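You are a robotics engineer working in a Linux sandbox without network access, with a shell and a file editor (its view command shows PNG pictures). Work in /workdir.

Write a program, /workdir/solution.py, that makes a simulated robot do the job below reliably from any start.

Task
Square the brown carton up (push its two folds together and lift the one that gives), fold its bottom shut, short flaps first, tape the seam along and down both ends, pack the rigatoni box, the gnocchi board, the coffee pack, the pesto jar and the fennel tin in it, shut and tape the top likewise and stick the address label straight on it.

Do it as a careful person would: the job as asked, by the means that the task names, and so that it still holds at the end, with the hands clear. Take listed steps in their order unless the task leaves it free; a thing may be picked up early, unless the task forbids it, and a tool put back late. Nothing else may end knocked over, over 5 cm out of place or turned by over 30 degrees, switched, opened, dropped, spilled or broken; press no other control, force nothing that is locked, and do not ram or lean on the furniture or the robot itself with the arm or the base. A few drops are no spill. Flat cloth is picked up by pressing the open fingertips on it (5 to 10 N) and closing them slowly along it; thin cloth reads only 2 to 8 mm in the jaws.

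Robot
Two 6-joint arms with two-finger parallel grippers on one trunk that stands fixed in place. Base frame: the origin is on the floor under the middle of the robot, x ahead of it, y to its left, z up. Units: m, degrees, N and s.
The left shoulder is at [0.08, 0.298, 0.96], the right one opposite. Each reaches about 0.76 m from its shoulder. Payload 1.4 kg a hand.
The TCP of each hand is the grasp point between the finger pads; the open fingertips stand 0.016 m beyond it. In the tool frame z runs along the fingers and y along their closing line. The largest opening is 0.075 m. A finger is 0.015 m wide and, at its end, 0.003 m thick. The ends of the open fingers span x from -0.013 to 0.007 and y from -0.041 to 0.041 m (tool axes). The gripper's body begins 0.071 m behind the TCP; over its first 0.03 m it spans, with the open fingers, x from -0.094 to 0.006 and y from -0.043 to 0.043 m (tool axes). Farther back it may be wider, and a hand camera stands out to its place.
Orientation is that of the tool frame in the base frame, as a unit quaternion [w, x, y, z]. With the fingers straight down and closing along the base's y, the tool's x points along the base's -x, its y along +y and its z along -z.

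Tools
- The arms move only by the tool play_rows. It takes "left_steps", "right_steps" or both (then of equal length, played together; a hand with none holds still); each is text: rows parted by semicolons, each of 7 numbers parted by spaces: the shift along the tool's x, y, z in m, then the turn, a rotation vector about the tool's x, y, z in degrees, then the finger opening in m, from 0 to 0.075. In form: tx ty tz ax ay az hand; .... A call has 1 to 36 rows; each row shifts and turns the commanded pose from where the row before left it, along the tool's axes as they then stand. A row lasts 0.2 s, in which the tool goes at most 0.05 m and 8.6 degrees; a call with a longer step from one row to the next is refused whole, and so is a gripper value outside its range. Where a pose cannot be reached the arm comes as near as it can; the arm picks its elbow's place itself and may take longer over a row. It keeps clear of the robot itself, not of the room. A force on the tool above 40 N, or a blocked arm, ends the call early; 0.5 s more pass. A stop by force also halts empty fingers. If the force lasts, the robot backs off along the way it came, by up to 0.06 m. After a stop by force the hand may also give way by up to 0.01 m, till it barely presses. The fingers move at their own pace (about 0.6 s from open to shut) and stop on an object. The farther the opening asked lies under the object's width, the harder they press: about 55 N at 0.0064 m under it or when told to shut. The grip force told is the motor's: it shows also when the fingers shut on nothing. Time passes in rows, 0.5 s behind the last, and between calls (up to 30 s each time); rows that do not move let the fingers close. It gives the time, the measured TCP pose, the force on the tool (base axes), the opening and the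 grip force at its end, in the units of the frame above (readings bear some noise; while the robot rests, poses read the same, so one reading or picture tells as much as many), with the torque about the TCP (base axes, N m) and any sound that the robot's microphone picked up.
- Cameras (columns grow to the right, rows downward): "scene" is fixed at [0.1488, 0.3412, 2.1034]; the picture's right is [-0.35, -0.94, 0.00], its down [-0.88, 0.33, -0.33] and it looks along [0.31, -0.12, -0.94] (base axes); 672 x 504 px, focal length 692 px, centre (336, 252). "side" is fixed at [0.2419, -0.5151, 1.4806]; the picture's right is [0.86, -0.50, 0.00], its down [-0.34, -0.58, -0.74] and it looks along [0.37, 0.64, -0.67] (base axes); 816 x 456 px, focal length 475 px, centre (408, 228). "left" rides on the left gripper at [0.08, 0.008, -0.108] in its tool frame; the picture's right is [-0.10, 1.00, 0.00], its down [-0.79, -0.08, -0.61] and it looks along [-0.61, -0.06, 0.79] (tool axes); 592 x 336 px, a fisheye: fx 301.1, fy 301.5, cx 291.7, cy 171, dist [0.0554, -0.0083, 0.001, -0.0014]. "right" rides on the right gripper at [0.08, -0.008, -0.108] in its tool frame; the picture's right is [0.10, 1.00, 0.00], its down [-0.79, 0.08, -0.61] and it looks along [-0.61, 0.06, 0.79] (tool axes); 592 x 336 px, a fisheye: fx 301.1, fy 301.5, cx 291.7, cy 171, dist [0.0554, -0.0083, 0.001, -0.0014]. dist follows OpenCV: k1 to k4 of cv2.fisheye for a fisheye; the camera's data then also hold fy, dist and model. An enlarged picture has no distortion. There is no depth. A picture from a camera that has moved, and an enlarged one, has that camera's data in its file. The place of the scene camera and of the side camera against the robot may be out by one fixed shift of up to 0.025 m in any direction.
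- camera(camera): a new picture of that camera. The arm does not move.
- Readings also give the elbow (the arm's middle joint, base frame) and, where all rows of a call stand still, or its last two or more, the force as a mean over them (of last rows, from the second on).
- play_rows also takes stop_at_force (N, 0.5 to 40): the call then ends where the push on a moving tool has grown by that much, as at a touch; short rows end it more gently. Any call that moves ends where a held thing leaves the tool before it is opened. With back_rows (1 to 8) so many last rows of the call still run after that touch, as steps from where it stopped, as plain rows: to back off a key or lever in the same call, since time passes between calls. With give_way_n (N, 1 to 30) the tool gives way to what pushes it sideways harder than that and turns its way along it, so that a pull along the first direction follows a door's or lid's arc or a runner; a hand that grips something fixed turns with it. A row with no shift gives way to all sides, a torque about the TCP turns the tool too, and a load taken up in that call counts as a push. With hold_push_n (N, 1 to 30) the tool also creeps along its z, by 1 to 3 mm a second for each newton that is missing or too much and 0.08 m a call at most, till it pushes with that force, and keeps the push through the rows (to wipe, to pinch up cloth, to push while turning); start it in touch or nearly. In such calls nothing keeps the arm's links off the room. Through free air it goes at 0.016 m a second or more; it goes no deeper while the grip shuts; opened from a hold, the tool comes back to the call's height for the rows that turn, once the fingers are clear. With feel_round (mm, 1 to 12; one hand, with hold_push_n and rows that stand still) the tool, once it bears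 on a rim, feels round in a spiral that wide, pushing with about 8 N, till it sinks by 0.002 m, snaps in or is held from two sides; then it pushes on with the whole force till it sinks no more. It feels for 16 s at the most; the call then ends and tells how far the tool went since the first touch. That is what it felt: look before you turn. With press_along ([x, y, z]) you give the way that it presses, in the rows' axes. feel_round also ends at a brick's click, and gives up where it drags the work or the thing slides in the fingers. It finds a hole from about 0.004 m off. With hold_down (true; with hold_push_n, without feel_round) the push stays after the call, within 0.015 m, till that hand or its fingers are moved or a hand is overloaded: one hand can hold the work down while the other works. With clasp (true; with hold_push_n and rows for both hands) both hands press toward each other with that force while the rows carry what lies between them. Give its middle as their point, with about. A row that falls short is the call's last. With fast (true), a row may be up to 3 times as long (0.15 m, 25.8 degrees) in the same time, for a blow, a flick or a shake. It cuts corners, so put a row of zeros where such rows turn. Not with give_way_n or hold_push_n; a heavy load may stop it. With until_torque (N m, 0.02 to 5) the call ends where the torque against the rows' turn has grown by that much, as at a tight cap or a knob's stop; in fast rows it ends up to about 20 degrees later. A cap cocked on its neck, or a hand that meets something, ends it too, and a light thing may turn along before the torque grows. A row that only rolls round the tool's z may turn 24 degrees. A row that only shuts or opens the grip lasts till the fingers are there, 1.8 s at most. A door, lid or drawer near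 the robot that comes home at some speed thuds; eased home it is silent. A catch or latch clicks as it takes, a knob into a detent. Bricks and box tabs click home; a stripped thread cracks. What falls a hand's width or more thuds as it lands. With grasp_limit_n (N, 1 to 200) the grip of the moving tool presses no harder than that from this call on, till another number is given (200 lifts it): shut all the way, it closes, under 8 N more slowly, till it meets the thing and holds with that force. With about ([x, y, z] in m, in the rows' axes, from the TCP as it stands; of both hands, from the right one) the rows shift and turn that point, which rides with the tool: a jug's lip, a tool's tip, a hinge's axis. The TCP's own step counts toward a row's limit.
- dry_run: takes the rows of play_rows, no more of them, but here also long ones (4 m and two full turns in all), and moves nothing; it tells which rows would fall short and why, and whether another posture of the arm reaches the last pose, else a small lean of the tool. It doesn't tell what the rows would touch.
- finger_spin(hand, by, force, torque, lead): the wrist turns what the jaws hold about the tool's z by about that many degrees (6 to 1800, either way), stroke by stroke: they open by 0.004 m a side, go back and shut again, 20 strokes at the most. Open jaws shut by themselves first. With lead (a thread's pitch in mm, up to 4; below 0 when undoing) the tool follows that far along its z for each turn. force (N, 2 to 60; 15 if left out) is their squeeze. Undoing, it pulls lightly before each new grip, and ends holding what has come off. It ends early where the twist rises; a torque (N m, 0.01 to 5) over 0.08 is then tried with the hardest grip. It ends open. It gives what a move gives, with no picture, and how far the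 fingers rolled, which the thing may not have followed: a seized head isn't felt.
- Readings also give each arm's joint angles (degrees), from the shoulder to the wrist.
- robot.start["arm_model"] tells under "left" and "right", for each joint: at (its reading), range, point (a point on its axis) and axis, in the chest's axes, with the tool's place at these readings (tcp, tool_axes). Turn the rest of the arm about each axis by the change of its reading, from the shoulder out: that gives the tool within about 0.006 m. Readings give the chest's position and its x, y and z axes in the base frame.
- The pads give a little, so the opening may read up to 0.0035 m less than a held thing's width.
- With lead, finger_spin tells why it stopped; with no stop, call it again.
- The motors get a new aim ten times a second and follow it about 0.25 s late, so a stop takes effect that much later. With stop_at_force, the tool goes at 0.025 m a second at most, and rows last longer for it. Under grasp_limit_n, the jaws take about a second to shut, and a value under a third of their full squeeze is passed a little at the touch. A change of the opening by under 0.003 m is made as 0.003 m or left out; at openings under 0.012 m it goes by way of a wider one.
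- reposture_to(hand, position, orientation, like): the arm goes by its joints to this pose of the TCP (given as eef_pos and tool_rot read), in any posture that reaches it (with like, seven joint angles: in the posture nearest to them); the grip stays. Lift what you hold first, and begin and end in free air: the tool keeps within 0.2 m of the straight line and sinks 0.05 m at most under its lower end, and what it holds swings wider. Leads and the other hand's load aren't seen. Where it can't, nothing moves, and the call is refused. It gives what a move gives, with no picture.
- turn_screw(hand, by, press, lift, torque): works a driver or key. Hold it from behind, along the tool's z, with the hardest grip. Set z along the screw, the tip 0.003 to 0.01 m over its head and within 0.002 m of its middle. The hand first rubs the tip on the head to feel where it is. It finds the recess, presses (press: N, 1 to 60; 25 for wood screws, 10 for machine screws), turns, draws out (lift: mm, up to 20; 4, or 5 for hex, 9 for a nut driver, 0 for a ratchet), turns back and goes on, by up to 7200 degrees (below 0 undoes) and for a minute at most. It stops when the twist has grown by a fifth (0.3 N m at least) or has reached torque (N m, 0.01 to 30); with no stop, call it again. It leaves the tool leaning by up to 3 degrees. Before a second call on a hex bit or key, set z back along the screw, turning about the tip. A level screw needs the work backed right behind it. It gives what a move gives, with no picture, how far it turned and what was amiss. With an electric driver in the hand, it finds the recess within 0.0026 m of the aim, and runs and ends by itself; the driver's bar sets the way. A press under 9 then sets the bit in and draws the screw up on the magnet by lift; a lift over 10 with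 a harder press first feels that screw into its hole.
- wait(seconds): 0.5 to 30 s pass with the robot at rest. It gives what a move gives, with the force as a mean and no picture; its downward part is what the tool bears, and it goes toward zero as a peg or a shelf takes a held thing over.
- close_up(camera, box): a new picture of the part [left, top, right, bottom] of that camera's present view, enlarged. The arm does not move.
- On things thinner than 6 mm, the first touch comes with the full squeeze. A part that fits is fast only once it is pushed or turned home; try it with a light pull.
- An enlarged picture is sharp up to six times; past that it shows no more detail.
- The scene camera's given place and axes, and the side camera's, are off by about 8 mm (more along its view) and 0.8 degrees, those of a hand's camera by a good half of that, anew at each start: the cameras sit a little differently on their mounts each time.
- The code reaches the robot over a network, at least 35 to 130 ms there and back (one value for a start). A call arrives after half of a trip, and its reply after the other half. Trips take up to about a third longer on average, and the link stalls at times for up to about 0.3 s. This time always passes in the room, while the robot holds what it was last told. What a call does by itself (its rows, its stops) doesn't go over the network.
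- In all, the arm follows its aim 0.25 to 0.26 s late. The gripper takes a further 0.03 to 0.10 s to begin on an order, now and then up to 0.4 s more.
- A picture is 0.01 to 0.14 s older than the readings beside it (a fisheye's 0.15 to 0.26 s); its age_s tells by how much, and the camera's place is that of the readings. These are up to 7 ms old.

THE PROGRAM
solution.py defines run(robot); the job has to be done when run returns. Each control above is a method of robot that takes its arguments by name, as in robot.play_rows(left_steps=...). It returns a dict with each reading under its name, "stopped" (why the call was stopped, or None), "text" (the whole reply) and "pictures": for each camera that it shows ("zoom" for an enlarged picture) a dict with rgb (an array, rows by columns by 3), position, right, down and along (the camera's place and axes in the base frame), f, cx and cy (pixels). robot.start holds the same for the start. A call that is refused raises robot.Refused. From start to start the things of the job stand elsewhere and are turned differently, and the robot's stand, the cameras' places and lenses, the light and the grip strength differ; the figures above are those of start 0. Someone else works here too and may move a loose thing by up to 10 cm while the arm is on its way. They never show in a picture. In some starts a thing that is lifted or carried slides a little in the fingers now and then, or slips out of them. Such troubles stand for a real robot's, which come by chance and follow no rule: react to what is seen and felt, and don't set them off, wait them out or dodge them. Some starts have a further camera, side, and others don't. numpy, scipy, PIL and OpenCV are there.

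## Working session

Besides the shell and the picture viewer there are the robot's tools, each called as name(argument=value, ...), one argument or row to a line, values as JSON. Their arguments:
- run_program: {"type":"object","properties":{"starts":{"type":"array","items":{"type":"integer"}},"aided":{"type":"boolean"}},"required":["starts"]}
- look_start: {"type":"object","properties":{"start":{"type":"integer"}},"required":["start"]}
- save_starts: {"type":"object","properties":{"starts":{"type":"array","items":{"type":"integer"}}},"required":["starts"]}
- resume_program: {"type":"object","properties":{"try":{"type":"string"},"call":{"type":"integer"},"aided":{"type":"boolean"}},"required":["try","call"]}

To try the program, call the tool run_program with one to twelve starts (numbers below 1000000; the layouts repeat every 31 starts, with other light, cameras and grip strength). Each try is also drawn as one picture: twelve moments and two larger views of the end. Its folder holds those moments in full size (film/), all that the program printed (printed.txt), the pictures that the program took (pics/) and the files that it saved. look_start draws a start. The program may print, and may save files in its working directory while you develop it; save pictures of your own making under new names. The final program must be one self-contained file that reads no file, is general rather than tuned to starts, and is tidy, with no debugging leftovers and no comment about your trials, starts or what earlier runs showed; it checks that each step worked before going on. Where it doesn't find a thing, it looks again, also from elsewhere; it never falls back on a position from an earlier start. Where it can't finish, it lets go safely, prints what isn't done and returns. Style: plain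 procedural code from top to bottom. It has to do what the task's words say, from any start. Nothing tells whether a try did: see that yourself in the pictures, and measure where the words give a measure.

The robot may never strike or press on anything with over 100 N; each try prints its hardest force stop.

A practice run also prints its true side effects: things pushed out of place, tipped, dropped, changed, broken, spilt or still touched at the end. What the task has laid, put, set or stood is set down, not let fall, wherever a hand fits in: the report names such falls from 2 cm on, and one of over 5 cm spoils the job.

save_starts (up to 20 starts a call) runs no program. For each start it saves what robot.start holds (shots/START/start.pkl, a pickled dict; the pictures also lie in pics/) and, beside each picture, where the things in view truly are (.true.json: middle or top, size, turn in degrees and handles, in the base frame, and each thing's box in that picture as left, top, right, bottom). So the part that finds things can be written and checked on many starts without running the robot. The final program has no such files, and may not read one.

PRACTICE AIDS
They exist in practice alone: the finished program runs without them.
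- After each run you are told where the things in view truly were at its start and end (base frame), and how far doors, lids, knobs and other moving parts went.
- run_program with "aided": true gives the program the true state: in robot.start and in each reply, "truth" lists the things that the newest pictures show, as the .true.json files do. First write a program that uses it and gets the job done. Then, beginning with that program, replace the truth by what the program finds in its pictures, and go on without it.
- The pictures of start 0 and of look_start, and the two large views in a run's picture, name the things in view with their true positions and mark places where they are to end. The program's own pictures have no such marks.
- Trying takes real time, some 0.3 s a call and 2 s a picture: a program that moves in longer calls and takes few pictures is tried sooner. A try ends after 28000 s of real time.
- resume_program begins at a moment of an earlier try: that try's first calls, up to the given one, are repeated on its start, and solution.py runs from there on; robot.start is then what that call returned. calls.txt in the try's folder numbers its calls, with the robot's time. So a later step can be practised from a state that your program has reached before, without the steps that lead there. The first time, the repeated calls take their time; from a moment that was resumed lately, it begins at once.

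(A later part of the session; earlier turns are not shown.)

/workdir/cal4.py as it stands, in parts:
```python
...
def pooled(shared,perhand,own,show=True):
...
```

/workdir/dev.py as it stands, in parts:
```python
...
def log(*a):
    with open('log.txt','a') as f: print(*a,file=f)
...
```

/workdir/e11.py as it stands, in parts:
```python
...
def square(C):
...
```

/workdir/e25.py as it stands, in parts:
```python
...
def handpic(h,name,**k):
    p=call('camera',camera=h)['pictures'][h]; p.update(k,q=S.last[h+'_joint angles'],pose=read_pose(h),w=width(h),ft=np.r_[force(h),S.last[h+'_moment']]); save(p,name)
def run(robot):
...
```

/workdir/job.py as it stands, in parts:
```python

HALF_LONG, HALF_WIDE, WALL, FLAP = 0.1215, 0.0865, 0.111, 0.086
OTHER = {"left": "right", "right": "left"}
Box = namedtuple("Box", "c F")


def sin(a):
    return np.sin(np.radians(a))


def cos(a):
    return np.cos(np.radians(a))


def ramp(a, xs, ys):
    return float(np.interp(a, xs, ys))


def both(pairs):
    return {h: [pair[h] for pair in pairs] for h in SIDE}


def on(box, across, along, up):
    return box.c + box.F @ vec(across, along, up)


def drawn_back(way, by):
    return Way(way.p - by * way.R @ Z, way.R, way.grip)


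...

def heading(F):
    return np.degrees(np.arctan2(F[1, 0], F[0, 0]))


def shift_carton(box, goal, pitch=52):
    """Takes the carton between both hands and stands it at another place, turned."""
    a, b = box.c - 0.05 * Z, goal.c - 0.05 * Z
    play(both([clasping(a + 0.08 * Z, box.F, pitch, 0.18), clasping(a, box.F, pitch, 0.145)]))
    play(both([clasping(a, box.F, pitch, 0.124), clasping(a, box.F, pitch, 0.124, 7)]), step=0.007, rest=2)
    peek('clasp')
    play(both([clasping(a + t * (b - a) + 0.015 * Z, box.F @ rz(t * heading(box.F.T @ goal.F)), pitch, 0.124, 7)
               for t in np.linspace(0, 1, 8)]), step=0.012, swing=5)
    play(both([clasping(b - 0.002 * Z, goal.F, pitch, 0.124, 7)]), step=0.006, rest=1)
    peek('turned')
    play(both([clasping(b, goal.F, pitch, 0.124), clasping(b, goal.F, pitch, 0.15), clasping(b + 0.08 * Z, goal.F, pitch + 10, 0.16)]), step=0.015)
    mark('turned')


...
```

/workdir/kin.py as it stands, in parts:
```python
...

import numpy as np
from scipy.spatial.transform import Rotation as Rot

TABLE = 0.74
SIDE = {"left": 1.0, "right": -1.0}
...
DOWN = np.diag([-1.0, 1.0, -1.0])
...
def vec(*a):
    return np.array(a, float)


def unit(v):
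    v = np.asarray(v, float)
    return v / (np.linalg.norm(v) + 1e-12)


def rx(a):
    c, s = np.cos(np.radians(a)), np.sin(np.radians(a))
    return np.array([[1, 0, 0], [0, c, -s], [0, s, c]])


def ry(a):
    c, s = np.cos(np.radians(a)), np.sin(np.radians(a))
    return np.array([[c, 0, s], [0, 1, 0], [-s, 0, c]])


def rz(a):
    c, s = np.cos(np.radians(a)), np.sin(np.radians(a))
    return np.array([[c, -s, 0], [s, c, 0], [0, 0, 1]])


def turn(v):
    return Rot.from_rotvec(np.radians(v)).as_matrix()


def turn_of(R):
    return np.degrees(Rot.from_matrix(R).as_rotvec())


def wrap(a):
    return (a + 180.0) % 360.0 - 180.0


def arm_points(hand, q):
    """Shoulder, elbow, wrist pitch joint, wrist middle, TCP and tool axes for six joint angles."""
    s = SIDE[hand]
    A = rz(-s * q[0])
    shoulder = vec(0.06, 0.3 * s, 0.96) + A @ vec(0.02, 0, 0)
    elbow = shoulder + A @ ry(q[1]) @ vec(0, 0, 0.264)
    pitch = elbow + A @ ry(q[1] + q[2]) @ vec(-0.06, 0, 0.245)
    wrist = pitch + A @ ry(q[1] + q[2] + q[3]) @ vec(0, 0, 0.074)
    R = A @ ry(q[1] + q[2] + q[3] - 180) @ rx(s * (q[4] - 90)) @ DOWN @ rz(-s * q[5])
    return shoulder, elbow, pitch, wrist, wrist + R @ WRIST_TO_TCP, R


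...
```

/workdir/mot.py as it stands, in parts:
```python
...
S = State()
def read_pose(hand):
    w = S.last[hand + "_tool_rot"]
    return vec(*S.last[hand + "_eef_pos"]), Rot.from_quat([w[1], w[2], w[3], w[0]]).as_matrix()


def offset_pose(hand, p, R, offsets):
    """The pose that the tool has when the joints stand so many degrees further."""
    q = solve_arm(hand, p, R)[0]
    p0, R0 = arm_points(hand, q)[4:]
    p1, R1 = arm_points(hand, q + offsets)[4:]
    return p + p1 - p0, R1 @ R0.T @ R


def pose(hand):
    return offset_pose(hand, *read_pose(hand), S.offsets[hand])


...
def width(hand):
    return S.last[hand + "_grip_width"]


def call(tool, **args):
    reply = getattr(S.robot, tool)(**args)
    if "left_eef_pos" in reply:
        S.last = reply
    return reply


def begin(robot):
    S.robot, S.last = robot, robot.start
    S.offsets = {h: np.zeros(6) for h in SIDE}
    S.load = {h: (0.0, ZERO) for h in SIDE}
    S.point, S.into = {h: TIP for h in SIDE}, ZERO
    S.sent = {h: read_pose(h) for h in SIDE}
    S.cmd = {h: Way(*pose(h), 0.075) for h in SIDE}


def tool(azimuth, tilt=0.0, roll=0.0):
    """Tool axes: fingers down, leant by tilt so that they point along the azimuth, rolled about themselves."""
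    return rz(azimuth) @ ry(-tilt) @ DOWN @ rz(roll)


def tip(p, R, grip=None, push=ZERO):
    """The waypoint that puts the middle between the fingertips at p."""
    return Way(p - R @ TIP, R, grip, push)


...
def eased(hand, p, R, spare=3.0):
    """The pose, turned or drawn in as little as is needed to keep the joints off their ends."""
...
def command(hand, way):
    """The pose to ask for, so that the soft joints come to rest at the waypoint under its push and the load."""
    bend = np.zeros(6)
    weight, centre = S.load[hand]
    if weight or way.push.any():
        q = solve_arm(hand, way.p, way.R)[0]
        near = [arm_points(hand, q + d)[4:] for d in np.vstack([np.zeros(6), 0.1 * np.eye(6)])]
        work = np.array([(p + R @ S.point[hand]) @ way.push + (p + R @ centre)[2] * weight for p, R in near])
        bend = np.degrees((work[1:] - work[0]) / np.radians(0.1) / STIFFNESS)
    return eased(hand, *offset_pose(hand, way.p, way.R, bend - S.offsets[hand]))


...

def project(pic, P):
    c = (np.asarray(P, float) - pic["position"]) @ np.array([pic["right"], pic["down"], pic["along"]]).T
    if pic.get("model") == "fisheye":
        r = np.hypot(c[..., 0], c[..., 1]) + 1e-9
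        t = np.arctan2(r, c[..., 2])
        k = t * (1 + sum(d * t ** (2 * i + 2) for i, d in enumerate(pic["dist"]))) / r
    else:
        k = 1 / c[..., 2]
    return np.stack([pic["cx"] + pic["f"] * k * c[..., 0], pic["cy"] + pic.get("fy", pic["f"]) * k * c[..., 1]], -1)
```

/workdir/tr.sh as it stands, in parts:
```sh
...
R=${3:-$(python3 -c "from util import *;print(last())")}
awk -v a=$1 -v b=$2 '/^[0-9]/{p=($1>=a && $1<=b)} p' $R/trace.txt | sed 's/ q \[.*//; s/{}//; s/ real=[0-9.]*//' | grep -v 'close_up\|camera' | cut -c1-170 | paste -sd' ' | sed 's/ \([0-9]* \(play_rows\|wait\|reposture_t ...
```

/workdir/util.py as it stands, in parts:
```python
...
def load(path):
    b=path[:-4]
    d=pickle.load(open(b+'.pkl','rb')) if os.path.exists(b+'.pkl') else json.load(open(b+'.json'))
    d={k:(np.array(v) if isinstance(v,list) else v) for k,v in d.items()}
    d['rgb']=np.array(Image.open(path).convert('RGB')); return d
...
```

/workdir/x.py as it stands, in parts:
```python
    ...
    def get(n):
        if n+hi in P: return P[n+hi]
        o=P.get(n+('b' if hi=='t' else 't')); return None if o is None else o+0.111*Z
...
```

View /workdir/v/m.png

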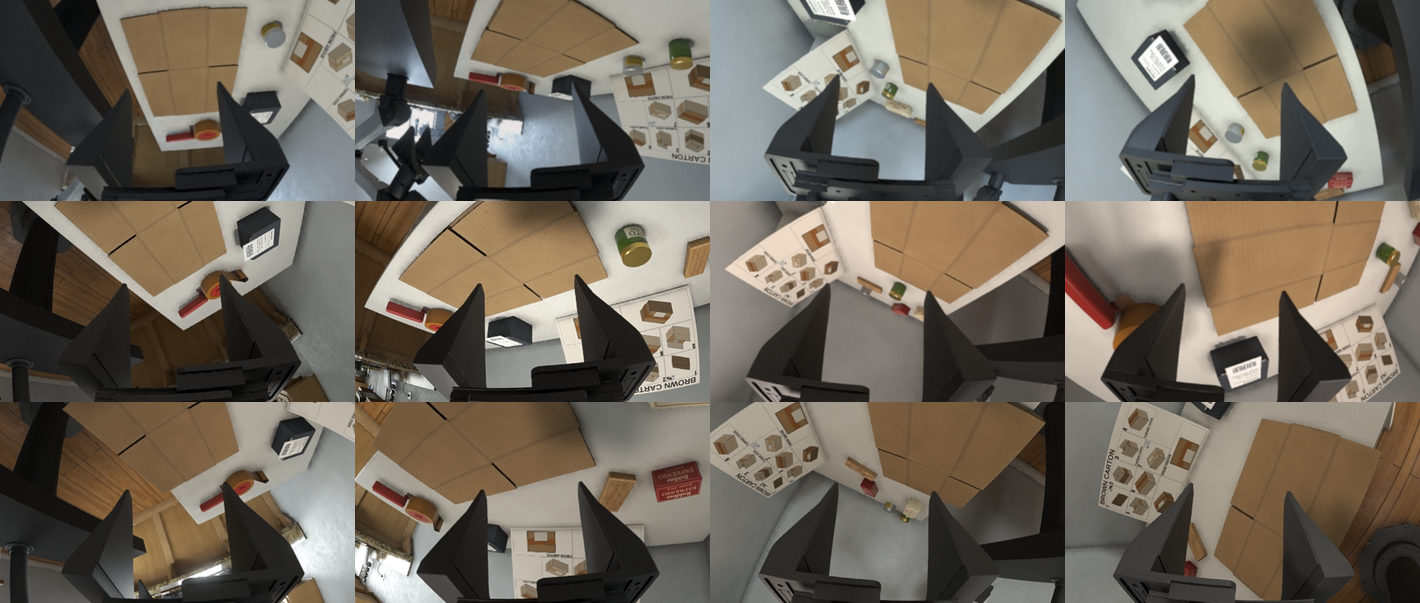

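```bash
cd /workdir && python3 - <<'E'
s=open('kin.py').read()
s=s.replace("import numpy as np\n","import cv2\nimport numpy as np\n")
s=s.replace('''def wrap(a):''','''def wrap(a):''')
s=s.replace('''def arm_points(hand, q):''','''def sin(a):
    return np.sin(np.radians(a))


def cos(a):
    return np.cos(np.radians(a))


def ramp(a, xs, ys):
    return float(np.interp(a, xs, ys))


def bearing(v):
    return np.degrees(np.arctan2(v[1], v[0]))


def arm_points(hand, q):''')
open('kin.py','w').write(s)
s=open('job.py').read()
a=s.index('def sin(a)'); b=s.index('def both(')
s=s[:a]+s[b:]
s=s.replace('''HALF_LONG, HALF_WIDE, WALL, FLAP = 0.1215, 0.0865, 0.111, 0.086
OTHER = {"left": "right", "right": "left"}
Box = namedtuple("Box", "c F")
''','''OTHER = {"left": "right", "right": "left"}
''')
a=s.index('def on(box'); b=s.index('def drawn_back'); s=s[:a]+s[b:]
a=s.index('def heading('); b=s.index('def shift_carton'); s=s[:a]+s[b:]
open('job.py','w').write(s)
s=open('mot.py').read()
s=s[:s.index('\n\ndef project(')]
s=s.replace('''def pose(hand):
    return offset_pose(hand, *read_pose(hand), S.offsets[hand])
''','''def true_pose(hand, p, R, errors):
    """Where the tool is when it reads so. The errors begin with six of the joints and three of the arm's place."""
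    p, R = offset_pose(hand, p, R, errors[:6])
    return p + errors[6:9], R


def pose(hand):
    return true_pose(hand, *read_pose(hand), S.errors[hand])
''')
s=s.replace('''    S.offsets = {h: np.zeros(6) for h in SIDE}
''','''    S.errors = {"left": np.zeros(15), "right": np.zeros(15), "scene": np.zeros(6)}
    S.white = {}
''')
s=s.replace("return eased(hand, *offset_pose(hand, way.p, way.R, bend - S.offsets[hand]))","errors = S.errors[hand]\n    return eased(hand, *offset_pose(hand, way.p - errors[6:9], way.R, bend - errors[:6]))")
open('mot.py','w').write(s)
E
cat > see.py <<'E'


HALF_LONG, HALF_WIDE, WALL, FLAP, CARD = 0.1215, 0.0865, 0.111, 0.086, 0.0032
Box = namedtuple("Box", "c F")


def on(box, across, along, up):
    """A point by the carton's own axes, from the middle of its upper rim."""
    return box.c + box.F @ vec(across, along, up)


def heading(F):
    return bearing(F @ Y) - 90


def project(pic, P):
    c = (np.asarray(P, float) - pic["position"]) @ np.array([pic["right"], pic["down"], pic["along"]]).T
    if pic.get("model") == "fisheye":
        r = np.hypot(c[..., 0], c[..., 1]) + 1e-9
        t = np.minimum(np.arctan2(r, c[..., 2]), 1.5)
        k = t * (1 + sum(d * t ** (2 * i + 2) for i, d in enumerate(pic["dist"]))) / r
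    else:
        k = 1 / np.maximum(c[..., 2], 1e-6)
    return np.stack([pic["cx"] + pic["f"] * k * c[..., 0], pic["cy"] + pic.get("fy", pic["f"]) * k * c[..., 1]], -1)


def sample(image, uv):
    uv = np.clip(uv - 0.5, -9, 9999).astype(np.float32)
    return cv2.remap(image, uv[..., 0], uv[..., 1], cv2.INTER_LINEAR)


def shifted(pic, position, spin):
    return dict(pic, position=position, **{axis: spin @ pic[axis] for axis in ("right", "down", "along")})


def placed(pic, errors):
    """The picture with its camera where these errors put it. The last six are those of the camera's mount."""
    pic = pic.get("raw", pic)
    position, spin = pic["position"] + errors[-6:-3], turn(errors[-3:])
    if pic["name"] in SIDE:
        p0, R0 = pic["read"]
        p1, R1 = true_pose(pic["name"], p0, R0, errors)
        position, spin = p1 + R1 @ R0.T @ (pic["position"] - p0) + R1 @ errors[-6:-3], R1 @ spin @ R0.T
    return dict(shifted(pic, position, spin), raw=pic)


def developed(pic, camera):
    """Takes the colour cast out of a picture, blacks out the camera's own hand and places the camera."""
    pic = dict(pic, name=camera, rgb=pic["rgb"].astype(np.float32) + 1)
    if camera in SIDE:
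        p, R = pic["read"] = read_pose(camera)
        half, hidden = width(camera) / 2, np.zeros(pic["rgb"].shape[:2], np.uint8)
        finger = [vec(0.008, half, 0.018), vec(0.008, half + 0.006, 0.018), vec(-0.014, half, 0.018),
                  vec(-0.003, half + 0.034, -0.062), vec(-0.08, half + 0.034, -0.062), vec(-0.08, half, -0.062),
                  vec(0.008, half, -0.062), vec(-0.014, half + 0.006, 0.018)]
        plate = [vec(x, y, z) for x in (-0.09, 0.008) for y in (-0.048, 0.048) for z in (-0.095, -0.06)]
        for part in (finger, finger * vec(1, -1, 1), plate):
            cv2.fillConvexPoly(hidden, cv2.convexHull(project(pic, p + np.array(part) @ R.T).astype(np.int32)), 1)
        pic["rgb"][cv2.dilate(hidden, np.ones((25, 25), np.uint8)) > 0] = 0
    if camera not in S.white:
        table = np.stack(np.meshgrid(np.arange(0.33, 0.66, 0.01), np.arange(-0.5, 0.44, 0.01), [TABLE]), -1)[:, :, 0]
        colours = sample(pic["rgb"], project(pic, table)).reshape(-1, 3)
        colours = colours[colours.min(1) > 1]
        white = np.median(colours[colours[:, 2] >= np.percentile(colours[:, 2], 75)], 0)
        S.white[camera] = white / white[1]
    pic["rgb"] = pic["rgb"] / S.white[camera].astype(np.float32)
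    return placed(pic, S.errors[camera])


def snap(camera, middle=None, radius=0.3):
    """A new picture; from the scene camera, an enlarged one of what lies within the radius of the middle."""
    if middle is None or camera in SIDE:
        return developed(call("camera", camera=camera)["pictures"][camera], camera)
    whole = S.overview
    size = vec(*whole["rgb"].shape[1::-1])
    half = np.minimum(size / 2, size / size[1] * radius * whole["f"] / np.linalg.norm(middle - whole["position"]))
    centre = np.clip(project(placed(whole, S.errors[camera]), middle), half, size - half)
    box = [int(v) for v in (*(centre - half), *(centre + half))]
    return developed(call("close_up", camera=camera, box=box)["pictures"]["zoom"], camera)


def adjust(misfit, x, spread, scale, rounds=3, prior=0.0):
    """Robust least squares for x, which is expected within the spread of the prior."""
    for _ in range(rounds):
        r = misfit(x)
        J = np.column_stack([(misfit(x + 0.001 * d) - r) / 0.001 for d in np.diag(spread)])
        w = 1 / (scale ** 2 + r ** 2)
        x = x - spread * np.linalg.solve(J.T @ (w[:, None] * J) + np.eye(len(x)), J.T @ (w * r) + (x - prior) / spread)
    return x


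def slabs(box, shape):
    """Walls and flaps as a corner and three edges each.

    The shape is the angle between the walls, then how far the upper and the lower flaps are folded in:
    near, far, right, left."""
    across = 0.17 * vec(sin(shape[0]), -cos(shape[0]), 0)
    near = vec(-0.085, -0.12, 0)
    parts = []
    for k, (start, run) in enumerate(((near + 0.24 * Y, -0.24 * Y), (near + across, 0.24 * Y),
                                      (near, across), (near + 0.24 * Y + across, -across))):
        along, low = unit(run), 0.004 * (k > 1)
        out = np.cross(along, Z)
        parts.append([start - 0.0025 * along - low * Z, run + 0.005 * along, (2 * low - WALL) * Z, CARD * out])
        for angle, hinge, up in ((shape[1 + k], -low * Z, Z), (shape[5 + k], (low - WALL) * Z, -Z)):
            face = sin(angle) * up + cos(angle) * out
            parts.append([start + hinge + 0.001 * along + CARD / 2 * (out - face), run - 0.002 * along,
                          FLAP * (cos(angle) * up - sin(angle) * out), CARD * face])
    parts = np.array(parts) @ box.F.T
    parts[:, 0] += box.c
    return parts


RIM = np.array([(1, *where, side) for t in np.linspace(0.08, 0.92, 8) for end in (0, 1) for side in (0, 1)
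                for where in ((t, end), (end, t))])


def outline(pic, parts):
    """Points on the slabs' outline in a picture: their slab, their place on it and a step outward."""
    slab, spot = np.repeat(np.arange(len(parts)), len(RIM)), np.tile(RIM, (len(parts), 1))
    P = np.einsum("nk,nkj->nj", spot, parts[slab])
    edge = np.where(spot[:, 1:2] % 1 > 0, parts[slab, 1], parts[slab, 2])
    out = np.cross(edge, P - pic["position"])
    out *= np.sign((out * (P - parts[slab, 0] - parts[slab, 1:].sum(1) / 2)).sum(1, keepdims=True))
    out /= np.linalg.norm(out, axis=1, keepdims=True) + 1e-12
    inverse = np.linalg.inv(parts[:, 1:])
    eye = np.einsum("mj,mjk->mk", pic["position"] - parts[:, 0], inverse)
    free = np.ones(len(P), bool)
    for step in (0.0002, 0.008):
        ray = np.einsum("nj,mjk->nmk", P + step * out - pic["position"], inverse) + 1e-12
        a, b = -eye / ray, (1 - eye) / ray
        free &= (np.minimum(a, b).max(2) > np.maximum(a, b).min(2)).all(1)
    uv = project(pic, P)
    along = project(pic, P + 0.01 * edge) - uv
    normal = along[:, ::-1] * vec(1, -1) / (np.linalg.norm(along, axis=1, keepdims=True) + 1e-12)
    normal *= np.sign((normal * (project(pic, P + 0.001 * out) - uv)).sum(1, keepdims=True))
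    free &= sample(pic["rgb"], uv[None])[0].min(1) > 1
    return slab[free], spot[free], uv[free], normal[free]


def brownness(rgb):
    return (rgb[..., 0] - rgb[..., 2]) / (rgb.sum(-1) + 20)


def card_edges(pic, parts, reach):
    """Looks across the outline, so many pixels each way, for where brown card ends on a pale ground."""
    slab, spot, uv, normal = outline(pic, parts)
    if len(uv) == 0:
        return slab, spot, uv, normal, 0
    steps = np.arange(-reach - 4, reach + 4.01, 0.5)
    rgb = sample(pic["rgb"], uv[:, None] + steps[:, None] * normal[:, None])
    inner, outer = rgb[:, :-16], rgb[:, 16:]
    fits = (brownness(inner) > 0.11) & (brownness(outer) < 0.06) & (outer[..., 2] > 1.05 * inner[..., 2])
    tint = rgb[..., 0] - 1.6 * rgb[..., 2]
    fall = (tint[:, :-4] - tint[:, 4:])[:, 5:-5]
    strength = fall[:, 1:-1] * fits
    rows, best = np.arange(len(uv)), (strength / (1 + (steps[8:-8] / reach) ** 2)).argmax(1)
    a, b, c = (fall[rows, best + k] for k in range(3))
    off = steps[8 + best] + 0.5 * np.clip(0.5 * (a - c) / np.minimum(a - 2 * b + c, -1e-6), -1, 1)
    good = strength[rows, best] > 12
    return slab[good], spot[good], (uv + off[:, None] * normal)[good], normal[good], len(uv)


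def edge_misfit(pic, parts, edges):
    slab, spot, uv, normal, _ = edges
    return ((project(pic, np.einsum("nk,nkj->nj", spot, parts[slab])) - uv) * normal).sum(1)


def moved(box, by):
    """The carton shifted on the table and turned."""
    return Box(box.c + vec(by[0], by[1], 0), rz(by[2]) @ box.F)


FLAT = vec(2, 0, 0, 0, 0, 0, 0, 0, 0)
ARM_SPREAD = np.r_[[2.0] * 6, [0.012] * 3, [0.005] * 3, [0.5] * 3]
SCENE_SPREAD = np.r_[[0.018] * 3, [0.8] * 3]


def calibrate(pics, box):
    """Finds the errors of both arms and of the cameras from pictures of the flat carton; gives the carton."""
    parts, edges = slabs(box, FLAT), []
    for pic in pics:
        def loose(x):
            return shifted(pic, pic["position"] + x[:3], turn(x[3:]))
        x = np.zeros(6)
        for reach in (40, 30, 20, 10, 5, 3):
            found = card_edges(loose(x), parts, reach)
            x = adjust(lambda x: edge_misfit(loose(x), parts, found), x, np.r_[[0.015] * 3, [4.0] * 3], reach / 5)
        edges.append(found)

    def unpacked(x):
        errors = {"left": x[:15], "right": x[15:30], "scene": x[30:36]}
        return errors, [placed(pic, errors[pic["name"]]) for pic in pics], slabs(moved(box, x[36:]), FLAT)

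    def misfit(x):
        _, views, parts = unpacked(x)
        return np.concatenate([edge_misfit(view, parts, found) for view, found in zip(views, edges)])

    x, spread = np.zeros(39), np.r_[ARM_SPREAD, ARM_SPREAD, SCENE_SPREAD, 0.05, 0.05, 5.0]
    for scale in (20, 8, 3, 1.5):
        x = adjust(misfit, x, spread, scale, 2)
    for reach in (8, 4):
        _, views, parts = unpacked(x)
        edges = [card_edges(view, parts, reach) for view in views]
        x = adjust(misfit, x, spread, 1.0, 2)
    S.errors, views, parts = unpacked(x)
    support = {name: sum((np.abs(edge_misfit(view, parts, found)) < 1.5).sum() for view, found in zip(views, edges)
                         if view["name"] == name) / (1 + sum(found[4] for view, found in zip(views, edges) if view["name"] == name))
               for name in S.errors}
    return moved(box, x[36:]), support


def top_view(pic, middle, half, pixel):
    """The picture as seen from above on the level of the middle; rows run along x, columns along y."""
    xs, ys = (np.arange(-h, h + pixel / 2, pixel) for h in np.broadcast_to(half, 2))
    P = middle + np.stack(np.meshgrid(xs, ys, [0.0], indexing="ij"), -1)[:, :, 0]
    blur = 0.4 * pixel * pic["f"] / np.linalg.norm(middle - pic["position"])
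    rgb, uv = pic["rgb"], project(pic, P)
    seen = cv2.erode((sample(rgb, uv).min(2) > 0.5).astype(np.uint8), np.ones((7, 7), np.uint8)) > 0
    return sample(cv2.GaussianBlur(rgb, (0, 0), max(blur, 0.3)), uv), seen, P


def edge_field(image):
    """The edges' directions, as the two parts of their doubled angle, and their strength."""
    gx, gy = (cv2.Sobel(image, cv2.CV_32F, *axis, scale=0.125).reshape(*image.shape[:2], -1) for axis in ((1, 0), (0, 1)))
    return (gx * gx - gy * gy).mean(2), (2 * gx * gy).mean(2), (gx * gx + gy * gy).mean(2)


def stencil(size, yaw, pixel, margin):
    """A rectangle of that size, or a disc for a single number, and the band round it."""
    n = int((np.linalg.norm(size) / 2 + margin) / pixel) + 3
    x, y = np.meshgrid(*[np.arange(-n, n + 1) * pixel] * 2, indexing="ij")
    if np.isscalar(size):
        depth = np.hypot(x, y) - size / 2
    else:
        depth = np.maximum(np.abs(x * cos(yaw) + y * sin(yaw)) - size[0] / 2, np.abs(y * cos(yaw) - x * sin(yaw)) - size[1] / 2)
    inside = np.clip(0.5 - depth / pixel, 0, 1).astype(np.float32)
    return inside, np.clip(0.5 - (depth - margin) / pixel, 0, 1).astype(np.float32) - inside


def match(pic, middle, half, pixel, size, colour, yaws=(0,), allowed=None):
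    """The best place for a level rectangle or disc of some colour: its middle, its yaw and a score of up to 2."""
    margin = 4 * pixel
    rgb, seen, P = top_view(pic, middle, np.add(half, np.linalg.norm(size) / 2 + margin), pixel)
    a, b, strength = edge_field(cv2.GaussianBlur(np.log(rgb + 15), (0, 0), 0.7))
    a, b = (part * seen / (strength + 0.012 ** 2) for part in (a, b))
    tinted = (colour(rgb) * seen).astype(np.float32)
    within = (np.abs(P - middle)[..., :2] <= half).all(2) & (True if allowed is None else allowed(P))
    best = (middle, 0.0, -9.0)
    for yaw in yaws:
        inside, band = stencil(size, yaw, pixel, margin)
        ka, kb, weight = edge_field(inside)
        score = sum(cv2.filter2D(image.astype(np.float32), -1, kernel, borderType=cv2.BORDER_CONSTANT) for image, kernel in
                    ((a, ka / weight.sum()), (b, kb / weight.sum()), (tinted, inside / inside.sum() - 0.5 * band / band.sum())))
        at = np.unravel_index(np.where(within, score, -9).argmax(), score.shape)
        if score[at] > best[2]:
            best = (P[at], float(yaw), float(score[at]))
    return best


def between(value, low, high, soft):
    return np.clip(np.minimum(value - low, high - value) / soft + 0.5, 0, 1)


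def ratios(rgb):
    """Green and blue as parts of red."""
    return (rgb[..., 1] + 3) / (rgb[..., 0] + 3), (rgb[..., 2] + 3) / (rgb[..., 0] + 3)


def brown(rgb):
    green, blue = ratios(rgb)
    return between(green, 0.68, 0.88, 0.06) * between(blue, 0.3, 0.66, 0.08)


def lying(middle, yaw):
    """The carton on its side, from the middle of the wall that lies on the table."""
    F = rz(yaw) @ ry(-90)
    return Box(vec(middle[0], middle[1], TABLE + CARD + 0.085) + WALL / 2 * F @ Z, F)


def find_flat_carton(pic):
    middle, yaw, score = match(pic, vec(0.43, -0.1, TABLE + 0.007), (0.22, 0.3), 0.006, (0.28, 0.412), brown, range(-60, 61, 3))
    return lying(middle + 0.085 * rz(yaw) @ Y, yaw), score
E
echo "kin.py mot.py see.py job.py" > parts.txt
cat > tcal.py <<'E'
from util import *
import time
def fake(p,cam):
    if cam in SIDE:
        pp,R=p['pose']; q=Rot.from_matrix(R).as_quat()
        S.last={cam+'_eef_pos':pp,cam+'_tool_rot':[q[3],*q[:3]],cam+'_grip_width':p['w']}
    return developed(p,cam)
def reset():
    S.errors = {"left": np.zeros(15), "right": np.zeros(15), "scene": np.zeros(6)}; S.white={}
def truebox(T):
    c=T['brown carton']; C=vec(*c['centre'][:2],0.74); yaw=c['yaw']
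    pv=[(vec(*T[k]['pivot'])) for k in T if k.endswith('back wall')]
    if pv: yaw=bearing(C-pv[0])-180
    return lying(C,wrap(yaw+90))
def docal(st,use=range(11)):
    d=f'runs/048_start{st}/'; reset()
    sc=fake(load(d+'scene.png'),'scene'); box,score=find_flat_carton(sc)
    pics=[fake(load(d+'scenec.png'),'scene')]+[fake(load(d+'c_%s_%02d.png'%(h,k)),h) for h in SIDE for k in use]
    b,sup=calibrate(pics,box)
    return box,score,b,sup,pics
if __name__=='__main__':
  out={}
  for st in (9,0,3,5,7,10,14,19,24,28):
    T=pickle.load(open(f'runs/048_start{st}/truth.pkl','rb')); tb=truebox(T); t=time.time()
    box,score,b,sup,pics=docal(st); out[st]=(dict(S.errors),dict(S.white),tuple(b),tuple(tb))
    print(st,'score %.2f'%score,((box.c-tb.c)*1000).round(0),round(heading(box.F)-heading(tb.F),1),'->',((b.c-tb.c)*1000).round(0),round(heading(b.F)-heading(tb.F),1),{k:round(float(v),2) for k,v in sup.items()},'t %.1f'%(time.time()-t))
    print('    ',S.errors['left'][:6].round(1),(S.errors['left'][6:12]*1000).round(0),S.errors['right'][:6].round(1),(S.errors['right'][6:12]*1000).round(0),(S.errors['scene'][:3]*1000).round(0),S.errors['scene'][3:].round(1))
  pickle.dump(out,open('tcal.pkl','wb'))
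E
python3 tcal.py
```

```text
9 score 1.92 [-11.  -3.   0.] 0.0 -> [-6. -1.  0.] -0.1 {'left': 0.96, 'right': 0.96, 'scene': 0.97} t 3.1
     [ 0.1  0.8  0.3  0.5  1.1 -1.4] [-2. -2.  3.  6.  2. -8.] [ 0.4  0.3  0.2  0.6  0.6 -1.3] [-2. -5.  3.  0.  3. -7.] [  8.  14. -17.] [-1.   0.1 -0.1]
0 score 1.91 [ -9. -31.   0.] 0.0 -> [-5. -5.  0.] -0.3 {'left': 0.95, 'right': 0.94, 'scene': 0.97} t 3.1
     [ 0.4  0.5  0.4 -1.4  1.1 -1.7] [-8. -5.  5. -5.  4. -1.] [-0.6 -0.  -0.3  2.  -1.3 -1.3] [ 1. -4. -4. -1.  5.  6.] [ 15.  17. -15.] [0.2 0.3 0. ]
3 score 1.75 [  1. -17.   0.] 0.6 -> [-11.  -4.   0.] -0.2 {'left': 0.8, 'right': 0.84, 'scene': 0.86} t 3.0
     [-0.4  0.7  0.4  2.5 -1.2  0.5] [ 2. -1.  3. -1.  4. -2.] [-0.7  0.5 -0.   1.9 -2.6 -3.5] [ 0. -7.  1.  1. -0.  6.] [ -4.  18. -15.] [-0.5  0.3 -0.1]
5 score 1.88 [-13.   9.   0.] 0.3 -> [-7. -2.  0.] -0.4 {'left': 0.91, 'right': 0.95, 'scene': 0.95} t 3.1
     [-0.7  1.  -0.2  3.9 -2.  -1.9] [13. -0. -2.  9. -3. -6.] [-0.6  0.2  0.4  0.5  0.3  2.7] [-3. -0.  2. -6. -2.  4.] [-23.   3.   5.] [-0.7 -1.5  0.2]
7 score 1.75 [14.  7.  0.] -0.9 -> [-16.  -5.   0.] -0.3 {'left': 0.87, 'right': 0.91, 'scene': 0.99} t 3.1
     [-0.1  0.7 -0.1  1.2 -0.1  1.3] [-9. -0. -2.  5.  3.  1.] [-0.1  0.4  0.5  4.4 -0.1  2.8] [ 9. -8.  1.  2.  4.  3.] [ 2. 21. -9.] [-1.2  1.2 -0.4]
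10 score 1.88 [15. -3.  0.] 0.0 -> [-4. -9.  0.] -0.5 {'left': 0.93, 'right': 0.95, 'scene': 0.92} t 3.1
     [0.7 0.1 0.5 2.2 0.9 4. ] [10. -3.  1. -6. -1.  2.] [-0.1 -0.5  0.3  0.2  1.9 -2.9] [-3. -3. -2. -5. -0.  5.] [-15.  12.  -7.] [-0.8  0.1  0.2]
14 score 1.67 [-18. -18.   0.] 0.4 -> [-6. -6.  0.] -0.5 {'left': 0.71, 'right': 0.75, 'scene': 0.67} t 3.2
     [ 0.5  0.6 -0.   1.2 -0.1  3.6] [3. 3. 3. 0. 0. 4.] [-0.6 -0.1  1.2  0.8  0.  -1.3] [-2. -4.  0.  4. -1. -0.] [-4.  2. 10.] [ 0.5 -0.6  0.2]
19 score 1.69 [  8. -14.   0.] 0.8 -> [-7. -6.  0.] -0.4 {'left': 0.92, 'right': 0.88, 'scene': 0.91} t 3.2
     [-0.8  0.8  0.6 -0.1 -3.   1.8] [-2. -1.  3.  2.  1.  0.] [ 0.1 -0.   0.7  1.1  1.2 -4.2] [ 5. -2. -1. -2.  1. -0.] [-6.  5. -5.] [-0.   0.6 -0.3]
24 score 1.74 [-6.  4.  0.] -0.7 -> [-2. -1.  0.] -0.3 {'left': 0.94, 'right': 0.9, 'scene': 0.91} t 3.3
     [-0.1  0.6 -0.6 -1.4 -2.1  2.6] [-6.  7. -3. -2.  3. -2.] [-0.3 -0.   0.8 -0.1  0.5 -2.5] [-2.  0. -1. -0. -3. -1.] [ 18. -15. -14.] [ 0.7  0.5 -0.1]
28 score 1.85 [-11.   4.   0.] -0.5 -> [-8. -3.  0.] -0.3 {'left': 0.85, 'right': 0.91, 'scene': 0.96} t 3.2
     [ 0.5 -0.6 -0.1  2.3  1.1 -0. ] [ 3. -3. -8.  1.  1. -3.] [-0.2  0.6 -0.5  2.8  0.8  1.2] [ 2. -1. -1.  1.  3.  2.] [-12.  10. -10.] [-1.1 -1.  -0. ]
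```

```bash
cd /workdir && cat > t.py <<'E'
from tcal import *
W=[('left',tip(vec(0.42,0.08,0.75),DOWN)),('left',tip(vec(0.42,0.085,0.94),tool(-90,60))),('left',tip(vec(0.5,0.3,0.76),tool(0,20,60))),('left',tip(vec(0.42,0.08,0.83),ry(-62)@rx(-30)@DOWN)),
('right',tip(vec(0.42,-0.3,0.75),DOWN)),('right',tip(vec(0.42,-0.125,0.94),tool(90,60))),('right',tip(vec(0.42,-0.16,0.83),ry(-62)@rx(30)@DOWN)),('right',tip(vec(0.6,-0.3,0.815),tool(0,85,90)))]
def tcps(b):
    o=[]
    for h,w in W:
        p,R=true_pose(h,w.p,w.R,S.errors[h]); o.append(np.r_[(p-b.c)@b.F*1000,turn_of(b.F.T@R@w.R.T@ry(-90))])
    return np.array(o)
E=[];E2=[]
for st in (9,0,3,5,7,10,14,19,24,28):
    a=tcps(docal(st,(0,2,4,6,8,10))[2]); b=tcps(docal(st,(1,3,5,7,9))[2])
    E.append(np.linalg.norm((a-b)[:,:3],axis=1)); E2.append(np.linalg.norm((a-b)[:,3:],axis=1))
    print(st,E[-1].round(1),E2[-1].round(1))
print(np.sqrt(np.mean(np.square(E),0)))
E
python3 t.py
```

```text
9 [3.4 2.6 4.4 6.4 3.8 4.1 4.5 6. ] [0.6 0.7 0.6 0.6 0.8 0.3 0.9 1.1]
0 [4.4 4.6 4.6 7.4 0.9 2.2 2.5 2.1] [0.5 0.1 0.5 0.6 0.2 0.3 0.3 0.3]
3 [2.7 6.1 2.6 7.3 4.2 4.6 6.4 6.7] [1.3 0.4 1.3 1.4 0.3 0.3 0.4 0.5]
5 [3.7 4.5 5.4 3.8 5.2 1.7 3.6 7.3] [0.7 0.7 0.7 0.6 0.4 0.3 0.6 0.8]
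7 [4.8 5.8 5.5 4.2 3.7 2.5 7.1 7.9] [0.7 0.8 0.7 0.8 0.4 0.3 0.4 0.5]
10 [ 5.9  4.3  6.5  6.9  6.4  4.7  8.7 11.2] [0.5 0.1 0.5 0.6 0.5 0.3 0.6 0.8]
14 [2.2 2.3 2.  1.4 5.  4.7 2.8 2.8] [0.6 0.2 0.5 0.6 0.3 0.6 0.8 0.9]
19 [2.1 1.3 1.5 4.9 4.1 2.9 5.4 7.3] [0.4 0.5 0.5 0.9 0.2 0.3 0.2 0.2]
24 [3.3 4.2 4.6 3.7 2.6 2.2 2.9 3.2] [0.4 0.3 0.4 0.5 0.4 0.5 0.5 0.5]
28 [5.3 6.9 4.6 5.5 5.6 3.  8.4 9.4] [0.3 0.3 0.3 0.5 0.2 0.2 0.2 0.2]
[3.9665 4.5916 4.4433 5.465  4.417  3.4506 5.6647 6.978 ]
```

```bash
cd /workdir && cat > t.py <<'E'
from tcal import *
ims=[]
for st in (9,0,3,14):
  for h in SIDE:
    d=f'runs/048_start{st}/'
    A=np.array([load(d+'c_%s_%02d.png'%(h,k))['rgb'] for k in range(11)])
    m=np.percentile(A[...,0],70,axis=0).astype(np.uint8)[105:185,185:400]
    ims.append(cv2.resize(m,None,fx=3,fy=3,interpolation=cv2.INTER_CUBIC))
wr('v/m.png',np.vstack([np.hstack(ims[2*i:2*i+2]) for i in range(4)]))
E
python3 t.py
```

```text
(no output)
```

View /workdir/v/m.png

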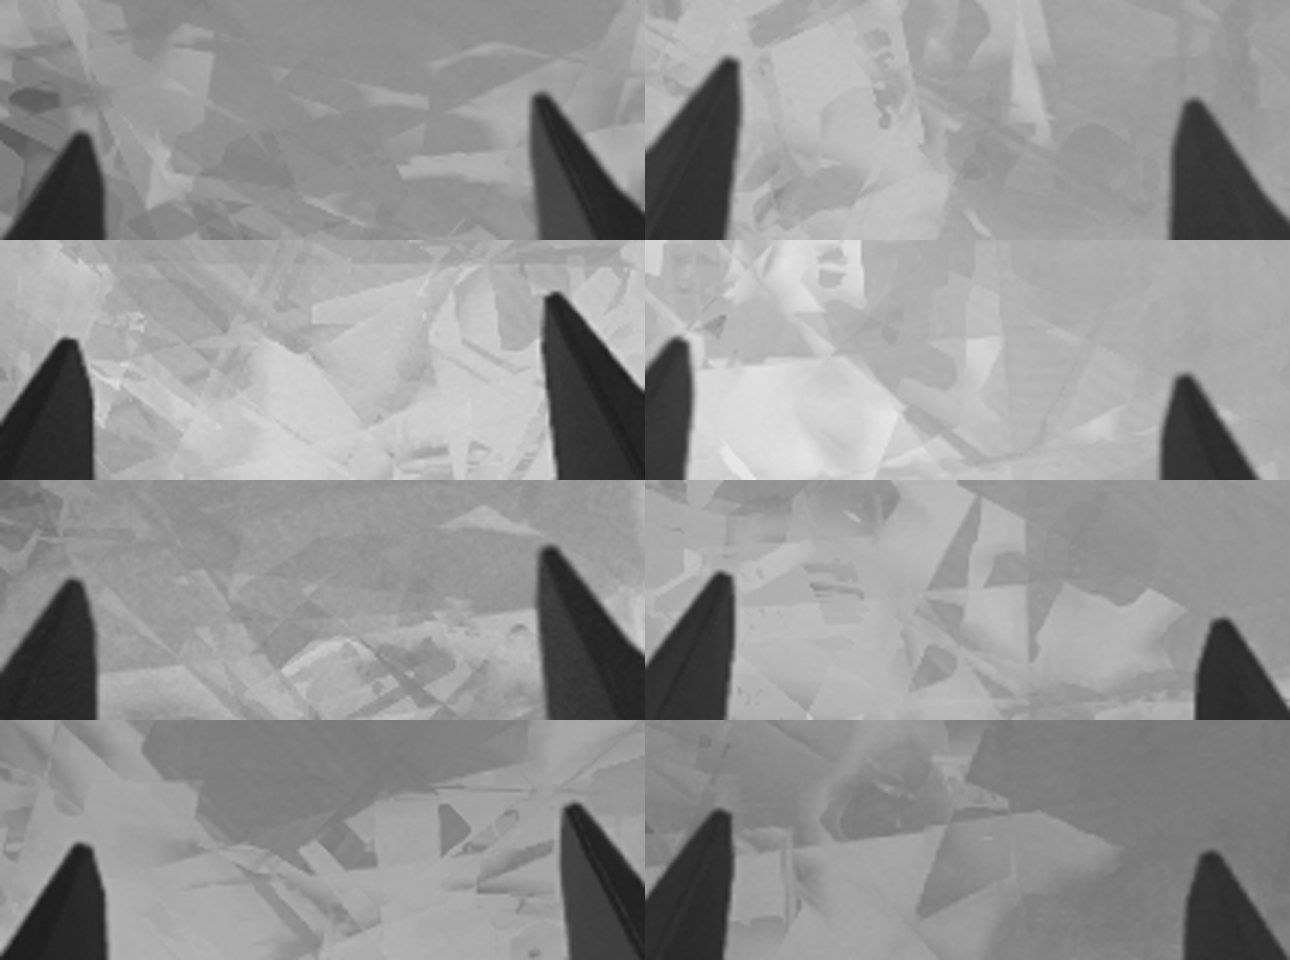

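```bash
cd /workdir && python3 - <<'E'
s=open('see.py').read()
s=s.replace('''    pic = dict(pic, name=camera, rgb=pic["rgb"].astype(np.float32) + 1)
    if camera in SIDE:
        p, R = pic["read"] = read_pose(camera)
        half, hidden''','''    pic = dict(pic, name=camera, red=pic["rgb"][..., 0], read=read_pose(camera) if camera in SIDE else None)
    view, rgb = placed(pic, S.errors[camera]), pic["rgb"].astype(np.float32) + 1
    if camera in SIDE:
        p, R = pose(camera)
        half, hidden''')
s=s.replace("cv2.convexHull(project(pic, p +","cv2.convexHull(project(view, p +")
s=s.replace('''        pic["rgb"][cv2.dilate(hidden, np.ones((25, 25), np.uint8)) > 0] = 0''','''        rgb[cv2.dilate(hidden, np.ones((15, 15), np.uint8)) > 0] = 0''')
s=s.replace('colours = sample(pic["rgb"], project(pic, table))','colours = sample(rgb, project(view, table))')
s=s.replace('''    pic["rgb"] = pic["rgb"] / S.white[camera].astype(np.float32)
    return placed(pic, S.errors[camera])''','''    pic["rgb"] = view["rgb"] = rgb / S.white[camera].astype(np.float32)
    return view''')
s=s.replace('''def calibrate(pics, box):''','''def finger_ends(pic, errors):
    """Where the picture should show the ends of the wide open fingers."""
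    p, R = true_pose(pic["name"], *pic["read"], errors)
    return project(placed(pic, errors), p + FINGER_END * [[1, -1, 1], [1, 1, 1]] @ R.T)


def seen_finger_ends(pics):
    """The ends of the two dark shapes that stay in all pictures of one hand."""
    still = np.percentile([pic["red"] for pic in pics], 70, axis=0).astype(np.float32)
    ends = []
    for u, v in finger_ends(pics[0], np.zeros(15)).astype(int):
        part = cv2.resize(still[v - 30:v + 40, u - 40:u + 40], None, fx=4, fy=4)
        dark = part < (np.percentile(part, 2) + np.median(part)) / 2
        _, pieces, stats, _ = cv2.connectedComponentsWithStats(dark.astype(np.uint8))
        rows, columns = np.nonzero(pieces == 1 + stats[1:, cv2.CC_STAT_AREA].argmax())
        end = rows < rows.min() + 8
        ends.append((u - 40 + (columns[end].mean() + 0.5) / 4, v - 30 + (rows[end].mean() + 0.5) / 4))
    return np.array(ends)


def calibrate(pics, box):''')
s=s.replace('''ARM_SPREAD =''','''FINGER_END = vec(0.0035, 0.039, 0.016)
ARM_SPREAD =''')
open('see.py','w').write(s)
E
cat > t.py <<'E'
from tcal import *
from scipy.optimize import least_squares
D=[]
for st in (9,0,3,5,7,10,14,19,24,28):
    pics=docal(st)[4]
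    for h in SIDE:
        ps=[p for p in pics if p['name']==h]; D.append((ps[0],S.errors[h].copy(),seen_finger_ends(ps)))
import util
def r(x,zero=0):
    util.FINGER_END[:]=x
    return np.array([(finger_ends(p,e*(1-zero))-uv).ravel() for p,e,uv in D])
for z in (0,1):
    o=least_squares(lambda x:r(x,z).ravel(),FINGER_END.copy(),x_scale=0.001); print(o.x,r(o.x,z).std(0))
    if z==0: print(r(o.x).round(1))
E
python3 t.py
```

```text
[0.0025 0.0411 0.0181] [3.2734 1.8866 2.7271 1.5532]
[[  0.6  -0.9   0.1  -0.9]
 [ -4.1  -0.2  -0.3   0.5]
 [ -5.4  -2.3  -2.8  -0.9]
 [ -0.2  -0.9  -2.1   0.6]
 [ -3.1   2.6  -1.5   0.4]
 [ -5.9  -0.4  -6.8  -1.2]
 [  1.3  -1.5   0.8  -1.8]
 [ -2.4   1.9  -2.    1. ]
 [ -0.7  -1.9  -0.6  -1.9]
 [-10.2   4.2  -8.9   3.2]
 [ -3.3   2.1  -1.2   2.8]
 [ -1.2  -2.8  -1.3  -2.4]
 [ -3.2   1.8  -1.7   2. ]
 [  2.9  -0.2   1.2  -0.3]
 [  0.7  -0.    0.3  -0.9]
 [ -3.1  -0.1  -5.1   0.5]
 [ -1.3   0.9  -2.5   0.9]
 [  2.8  -2.2   2.5  -2. ]
 [  3.8  -2.7   1.6  -1.7]
 [ -1.4   1.1  -3.5   0.4]]
[0.0079 0.0383 0.0095] [5.2413 5.6831 5.2278 5.8668]
```

```bash
cd /workdir && python3 - <<'E'
s=open('see.py').read()
s=s.replace("FINGER_END = vec(0.0035, 0.039, 0.016)","FINGER_END = vec(0.0047, 0.0398, 0.0148)\nKK=[40,4]")
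s=s.replace('''    def misfit(x):
        _, views, parts = unpacked(x)
        return np.concatenate([edge_misfit(view, parts, found) for view, found in zip(views, edges)])

    x, spread = np.zeros(39), np.r_[ARM_SPREAD, ARM_SPREAD, SCENE_SPREAD, 0.05, 0.05, 5.0]''','''    def misfit(x):
        errors, views, parts = unpacked(x)
        fingers = [np.tile((finger_ends(own[h][0], errors[h]) - ends[h]).ravel(), KK[0]) for h in SIDE]
        return np.concatenate([edge_misfit(view, parts, found) for view, found in zip(views, edges)] + fingers)

    own = {h: [pic for pic in pics if pic["name"] == h] for h in SIDE}
    ends = {h: seen_finger_ends(own[h]) for h in SIDE}
    x, spread = np.zeros(39), np.r_[ARM_SPREAD, ARM_SPREAD, SCENE_SPREAD, 0.05, 0.05, 5.0] / KK[1]''')
open('see.py','w').write(s)
E
cat > t.py <<'E'
from tcal import *
W=[('left',tip(vec(0.42,0.08,0.75),DOWN)),('left',tip(vec(0.42,0.085,0.94),tool(-90,60))),('left',tip(vec(0.5,0.3,0.76),tool(0,20,60))),('left',tip(vec(0.42,0.08,0.83),ry(-62)@rx(-30)@DOWN)),
('right',tip(vec(0.42,-0.3,0.75),DOWN)),('right',tip(vec(0.42,-0.125,0.94),tool(90,60))),('right',tip(vec(0.42,-0.16,0.83),ry(-62)@rx(30)@DOWN)),('right',tip(vec(0.6,-0.3,0.815),tool(0,85,90)))]
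def tcps(b):
    o=[]
    for h,w in W:
        p,R=true_pose(h,w.p,w.R,S.errors[h]); o.append(np.r_[(p-b.c)@b.F*1000,turn_of(b.F.T@R@w.R.T@ry(-90))])
    return np.array(o)
for kk in eval(sys.argv[1]):
  KK[:]=kk; E=[];E2=[];E3=[]
  for st in (9,0,3,5,7,10,14,19,24,28):
    a=tcps(docal(st,(0,2,4,6,8,10))[2]); b=tcps(docal(st,(1,3,5,7,9))[2])
    E.append(np.linalg.norm((a-b)[:,:3],axis=1)); E2.append(np.linalg.norm((a-b)[:,3:],axis=1)); E3.append((a-b)[:,:3])
  print(kk,np.sqrt(np.mean(np.square(E),0)).round(1),np.max(E).round(1),np.mean(E2).round(2),np.sqrt(np.mean(np.square(E3),(0,1))).round(1))
E
export OMP_NUM_THREADS=1 OPENBLAS_NUM_THREADS=1; python3 t.py "[(40,1),(40,4)]" & python3 t.py "[(40,8),(100,6)]"; wait
```

```text
(40, 8) [3.2 2.8 3.5 2.7 3.4 4.  3.8 4.4] 7.6 0.45 [2.3 1.4 2.2]
(100, 6) [2.7 2.5 3.2 2.6 3.3 3.7 3.7 4.4] 7.1 0.43 [1.9 1.4 2.3]
(40, 1) [2.8 2.4 3.6 4.8 3.8 2.7 5.2 6.2] 12.6 0.41 [2.4 1.7 2.9]
(40, 4) [2.5 2.3 3.1 2.9 3.1 3.2 3.5 4.2] 6.5 0.38 [1.8 1.3 2.2]
```

```bash
cd /workdir && sed -i 's/^for own in.*/if __name__=="__main__":\n  pass/; /^    pooled(\[.dirn.,.sag.,.len.\],\[\],own,0)/d' cal4.py && cat > t.py <<'E'
from cal4 import *
o=['off','mount','tr']
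pooled([],[],o,0)
for sh in (['dirn'],['sag'],['len'],['lag'],['gsign'],['dirn','sag'],['dirn','sag','gsign'],['dirn','sag','lag']): pooled(sh,[],o,1)
for e in ('dirn','sag','gain','h1','len','tw','base'): pooled(['dirn','sag'],[],o+[e],0)
E
python3 t.py | grep -v '^ *[LR]$'
```

```text
[] [] ['off', 'mount', 'tr'] fit 0.72
['dirn'] [] ['off', 'mount', 'tr'] fit 0.63
    S dirn [-0.11 -0.05 -0.03 -0.06 -0.05 -0.05]
['sag'] [] ['off', 'mount', 'tr'] fit 0.65
    S sag [0.42 0.39 0.62 0.45 0.9 ]
['len'] [] ['off', 'mount', 'tr'] fit 0.65
    S len [-0.14 -1.02 -4.28 -3.01 0.42]
['lag'] [] ['off', 'mount', 'tr'] fit 0.67
    S lag [-0.47 -0.18 -0.15 -0.25 -0.07 -0.21]
['gsign'] [] ['off', 'mount', 'tr'] fit 0.68
    S gsign [0.21 0.1 0.49]
['dirn', 'sag'] [] ['off', 'mount', 'tr'] fit 0.58
    S dirn [-0.11 -0.04 -0.01 -0.01 -0.05 -0.04] sag [0.3 0.4 0.6 0.54 0.22]
['dirn', 'sag', 'gsign'] [] ['off', 'mount', 'tr'] fit 0.55
    S dirn [-0.12 -0.03 -0.  -0.02 -0.05 -0.02] sag [ 0.31 0.55 0.35 -0.11 0.04] gsign [0.14 0.21 0.05]
['dirn', 'sag', 'lag'] [] ['off', 'mount', 'tr'] fit 0.57
    S dirn [-0.1 -0.03 -0.01 0.  -0.03 -0.04] sag [0.29 0.4 0.57 0.5 0.37] lag [-0.18 -0.06 -0.04 -0.1 -0.08 -0.03]
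['dirn', 'sag'] [] ['off', 'mount', 'tr', 'dirn'] fit 0.53
['dirn', 'sag'] [] ['off', 'mount', 'tr', 'sag'] fit 0.56
['dirn', 'sag'] [] ['off', 'mount', 'tr', 'gain'] fit 0.52
['dirn', 'sag'] [] ['off', 'mount', 'tr', 'h1'] fit 0.49
['dirn', 'sag'] [] ['off', 'mount', 'tr', 'len'] fit 0.54
['dirn', 'sag'] [] ['off', 'mount', 'tr', 'tw'] fit 0.52
['dirn', 'sag'] [] ['off', 'mount', 'tr', 'base'] fit 0.53
```

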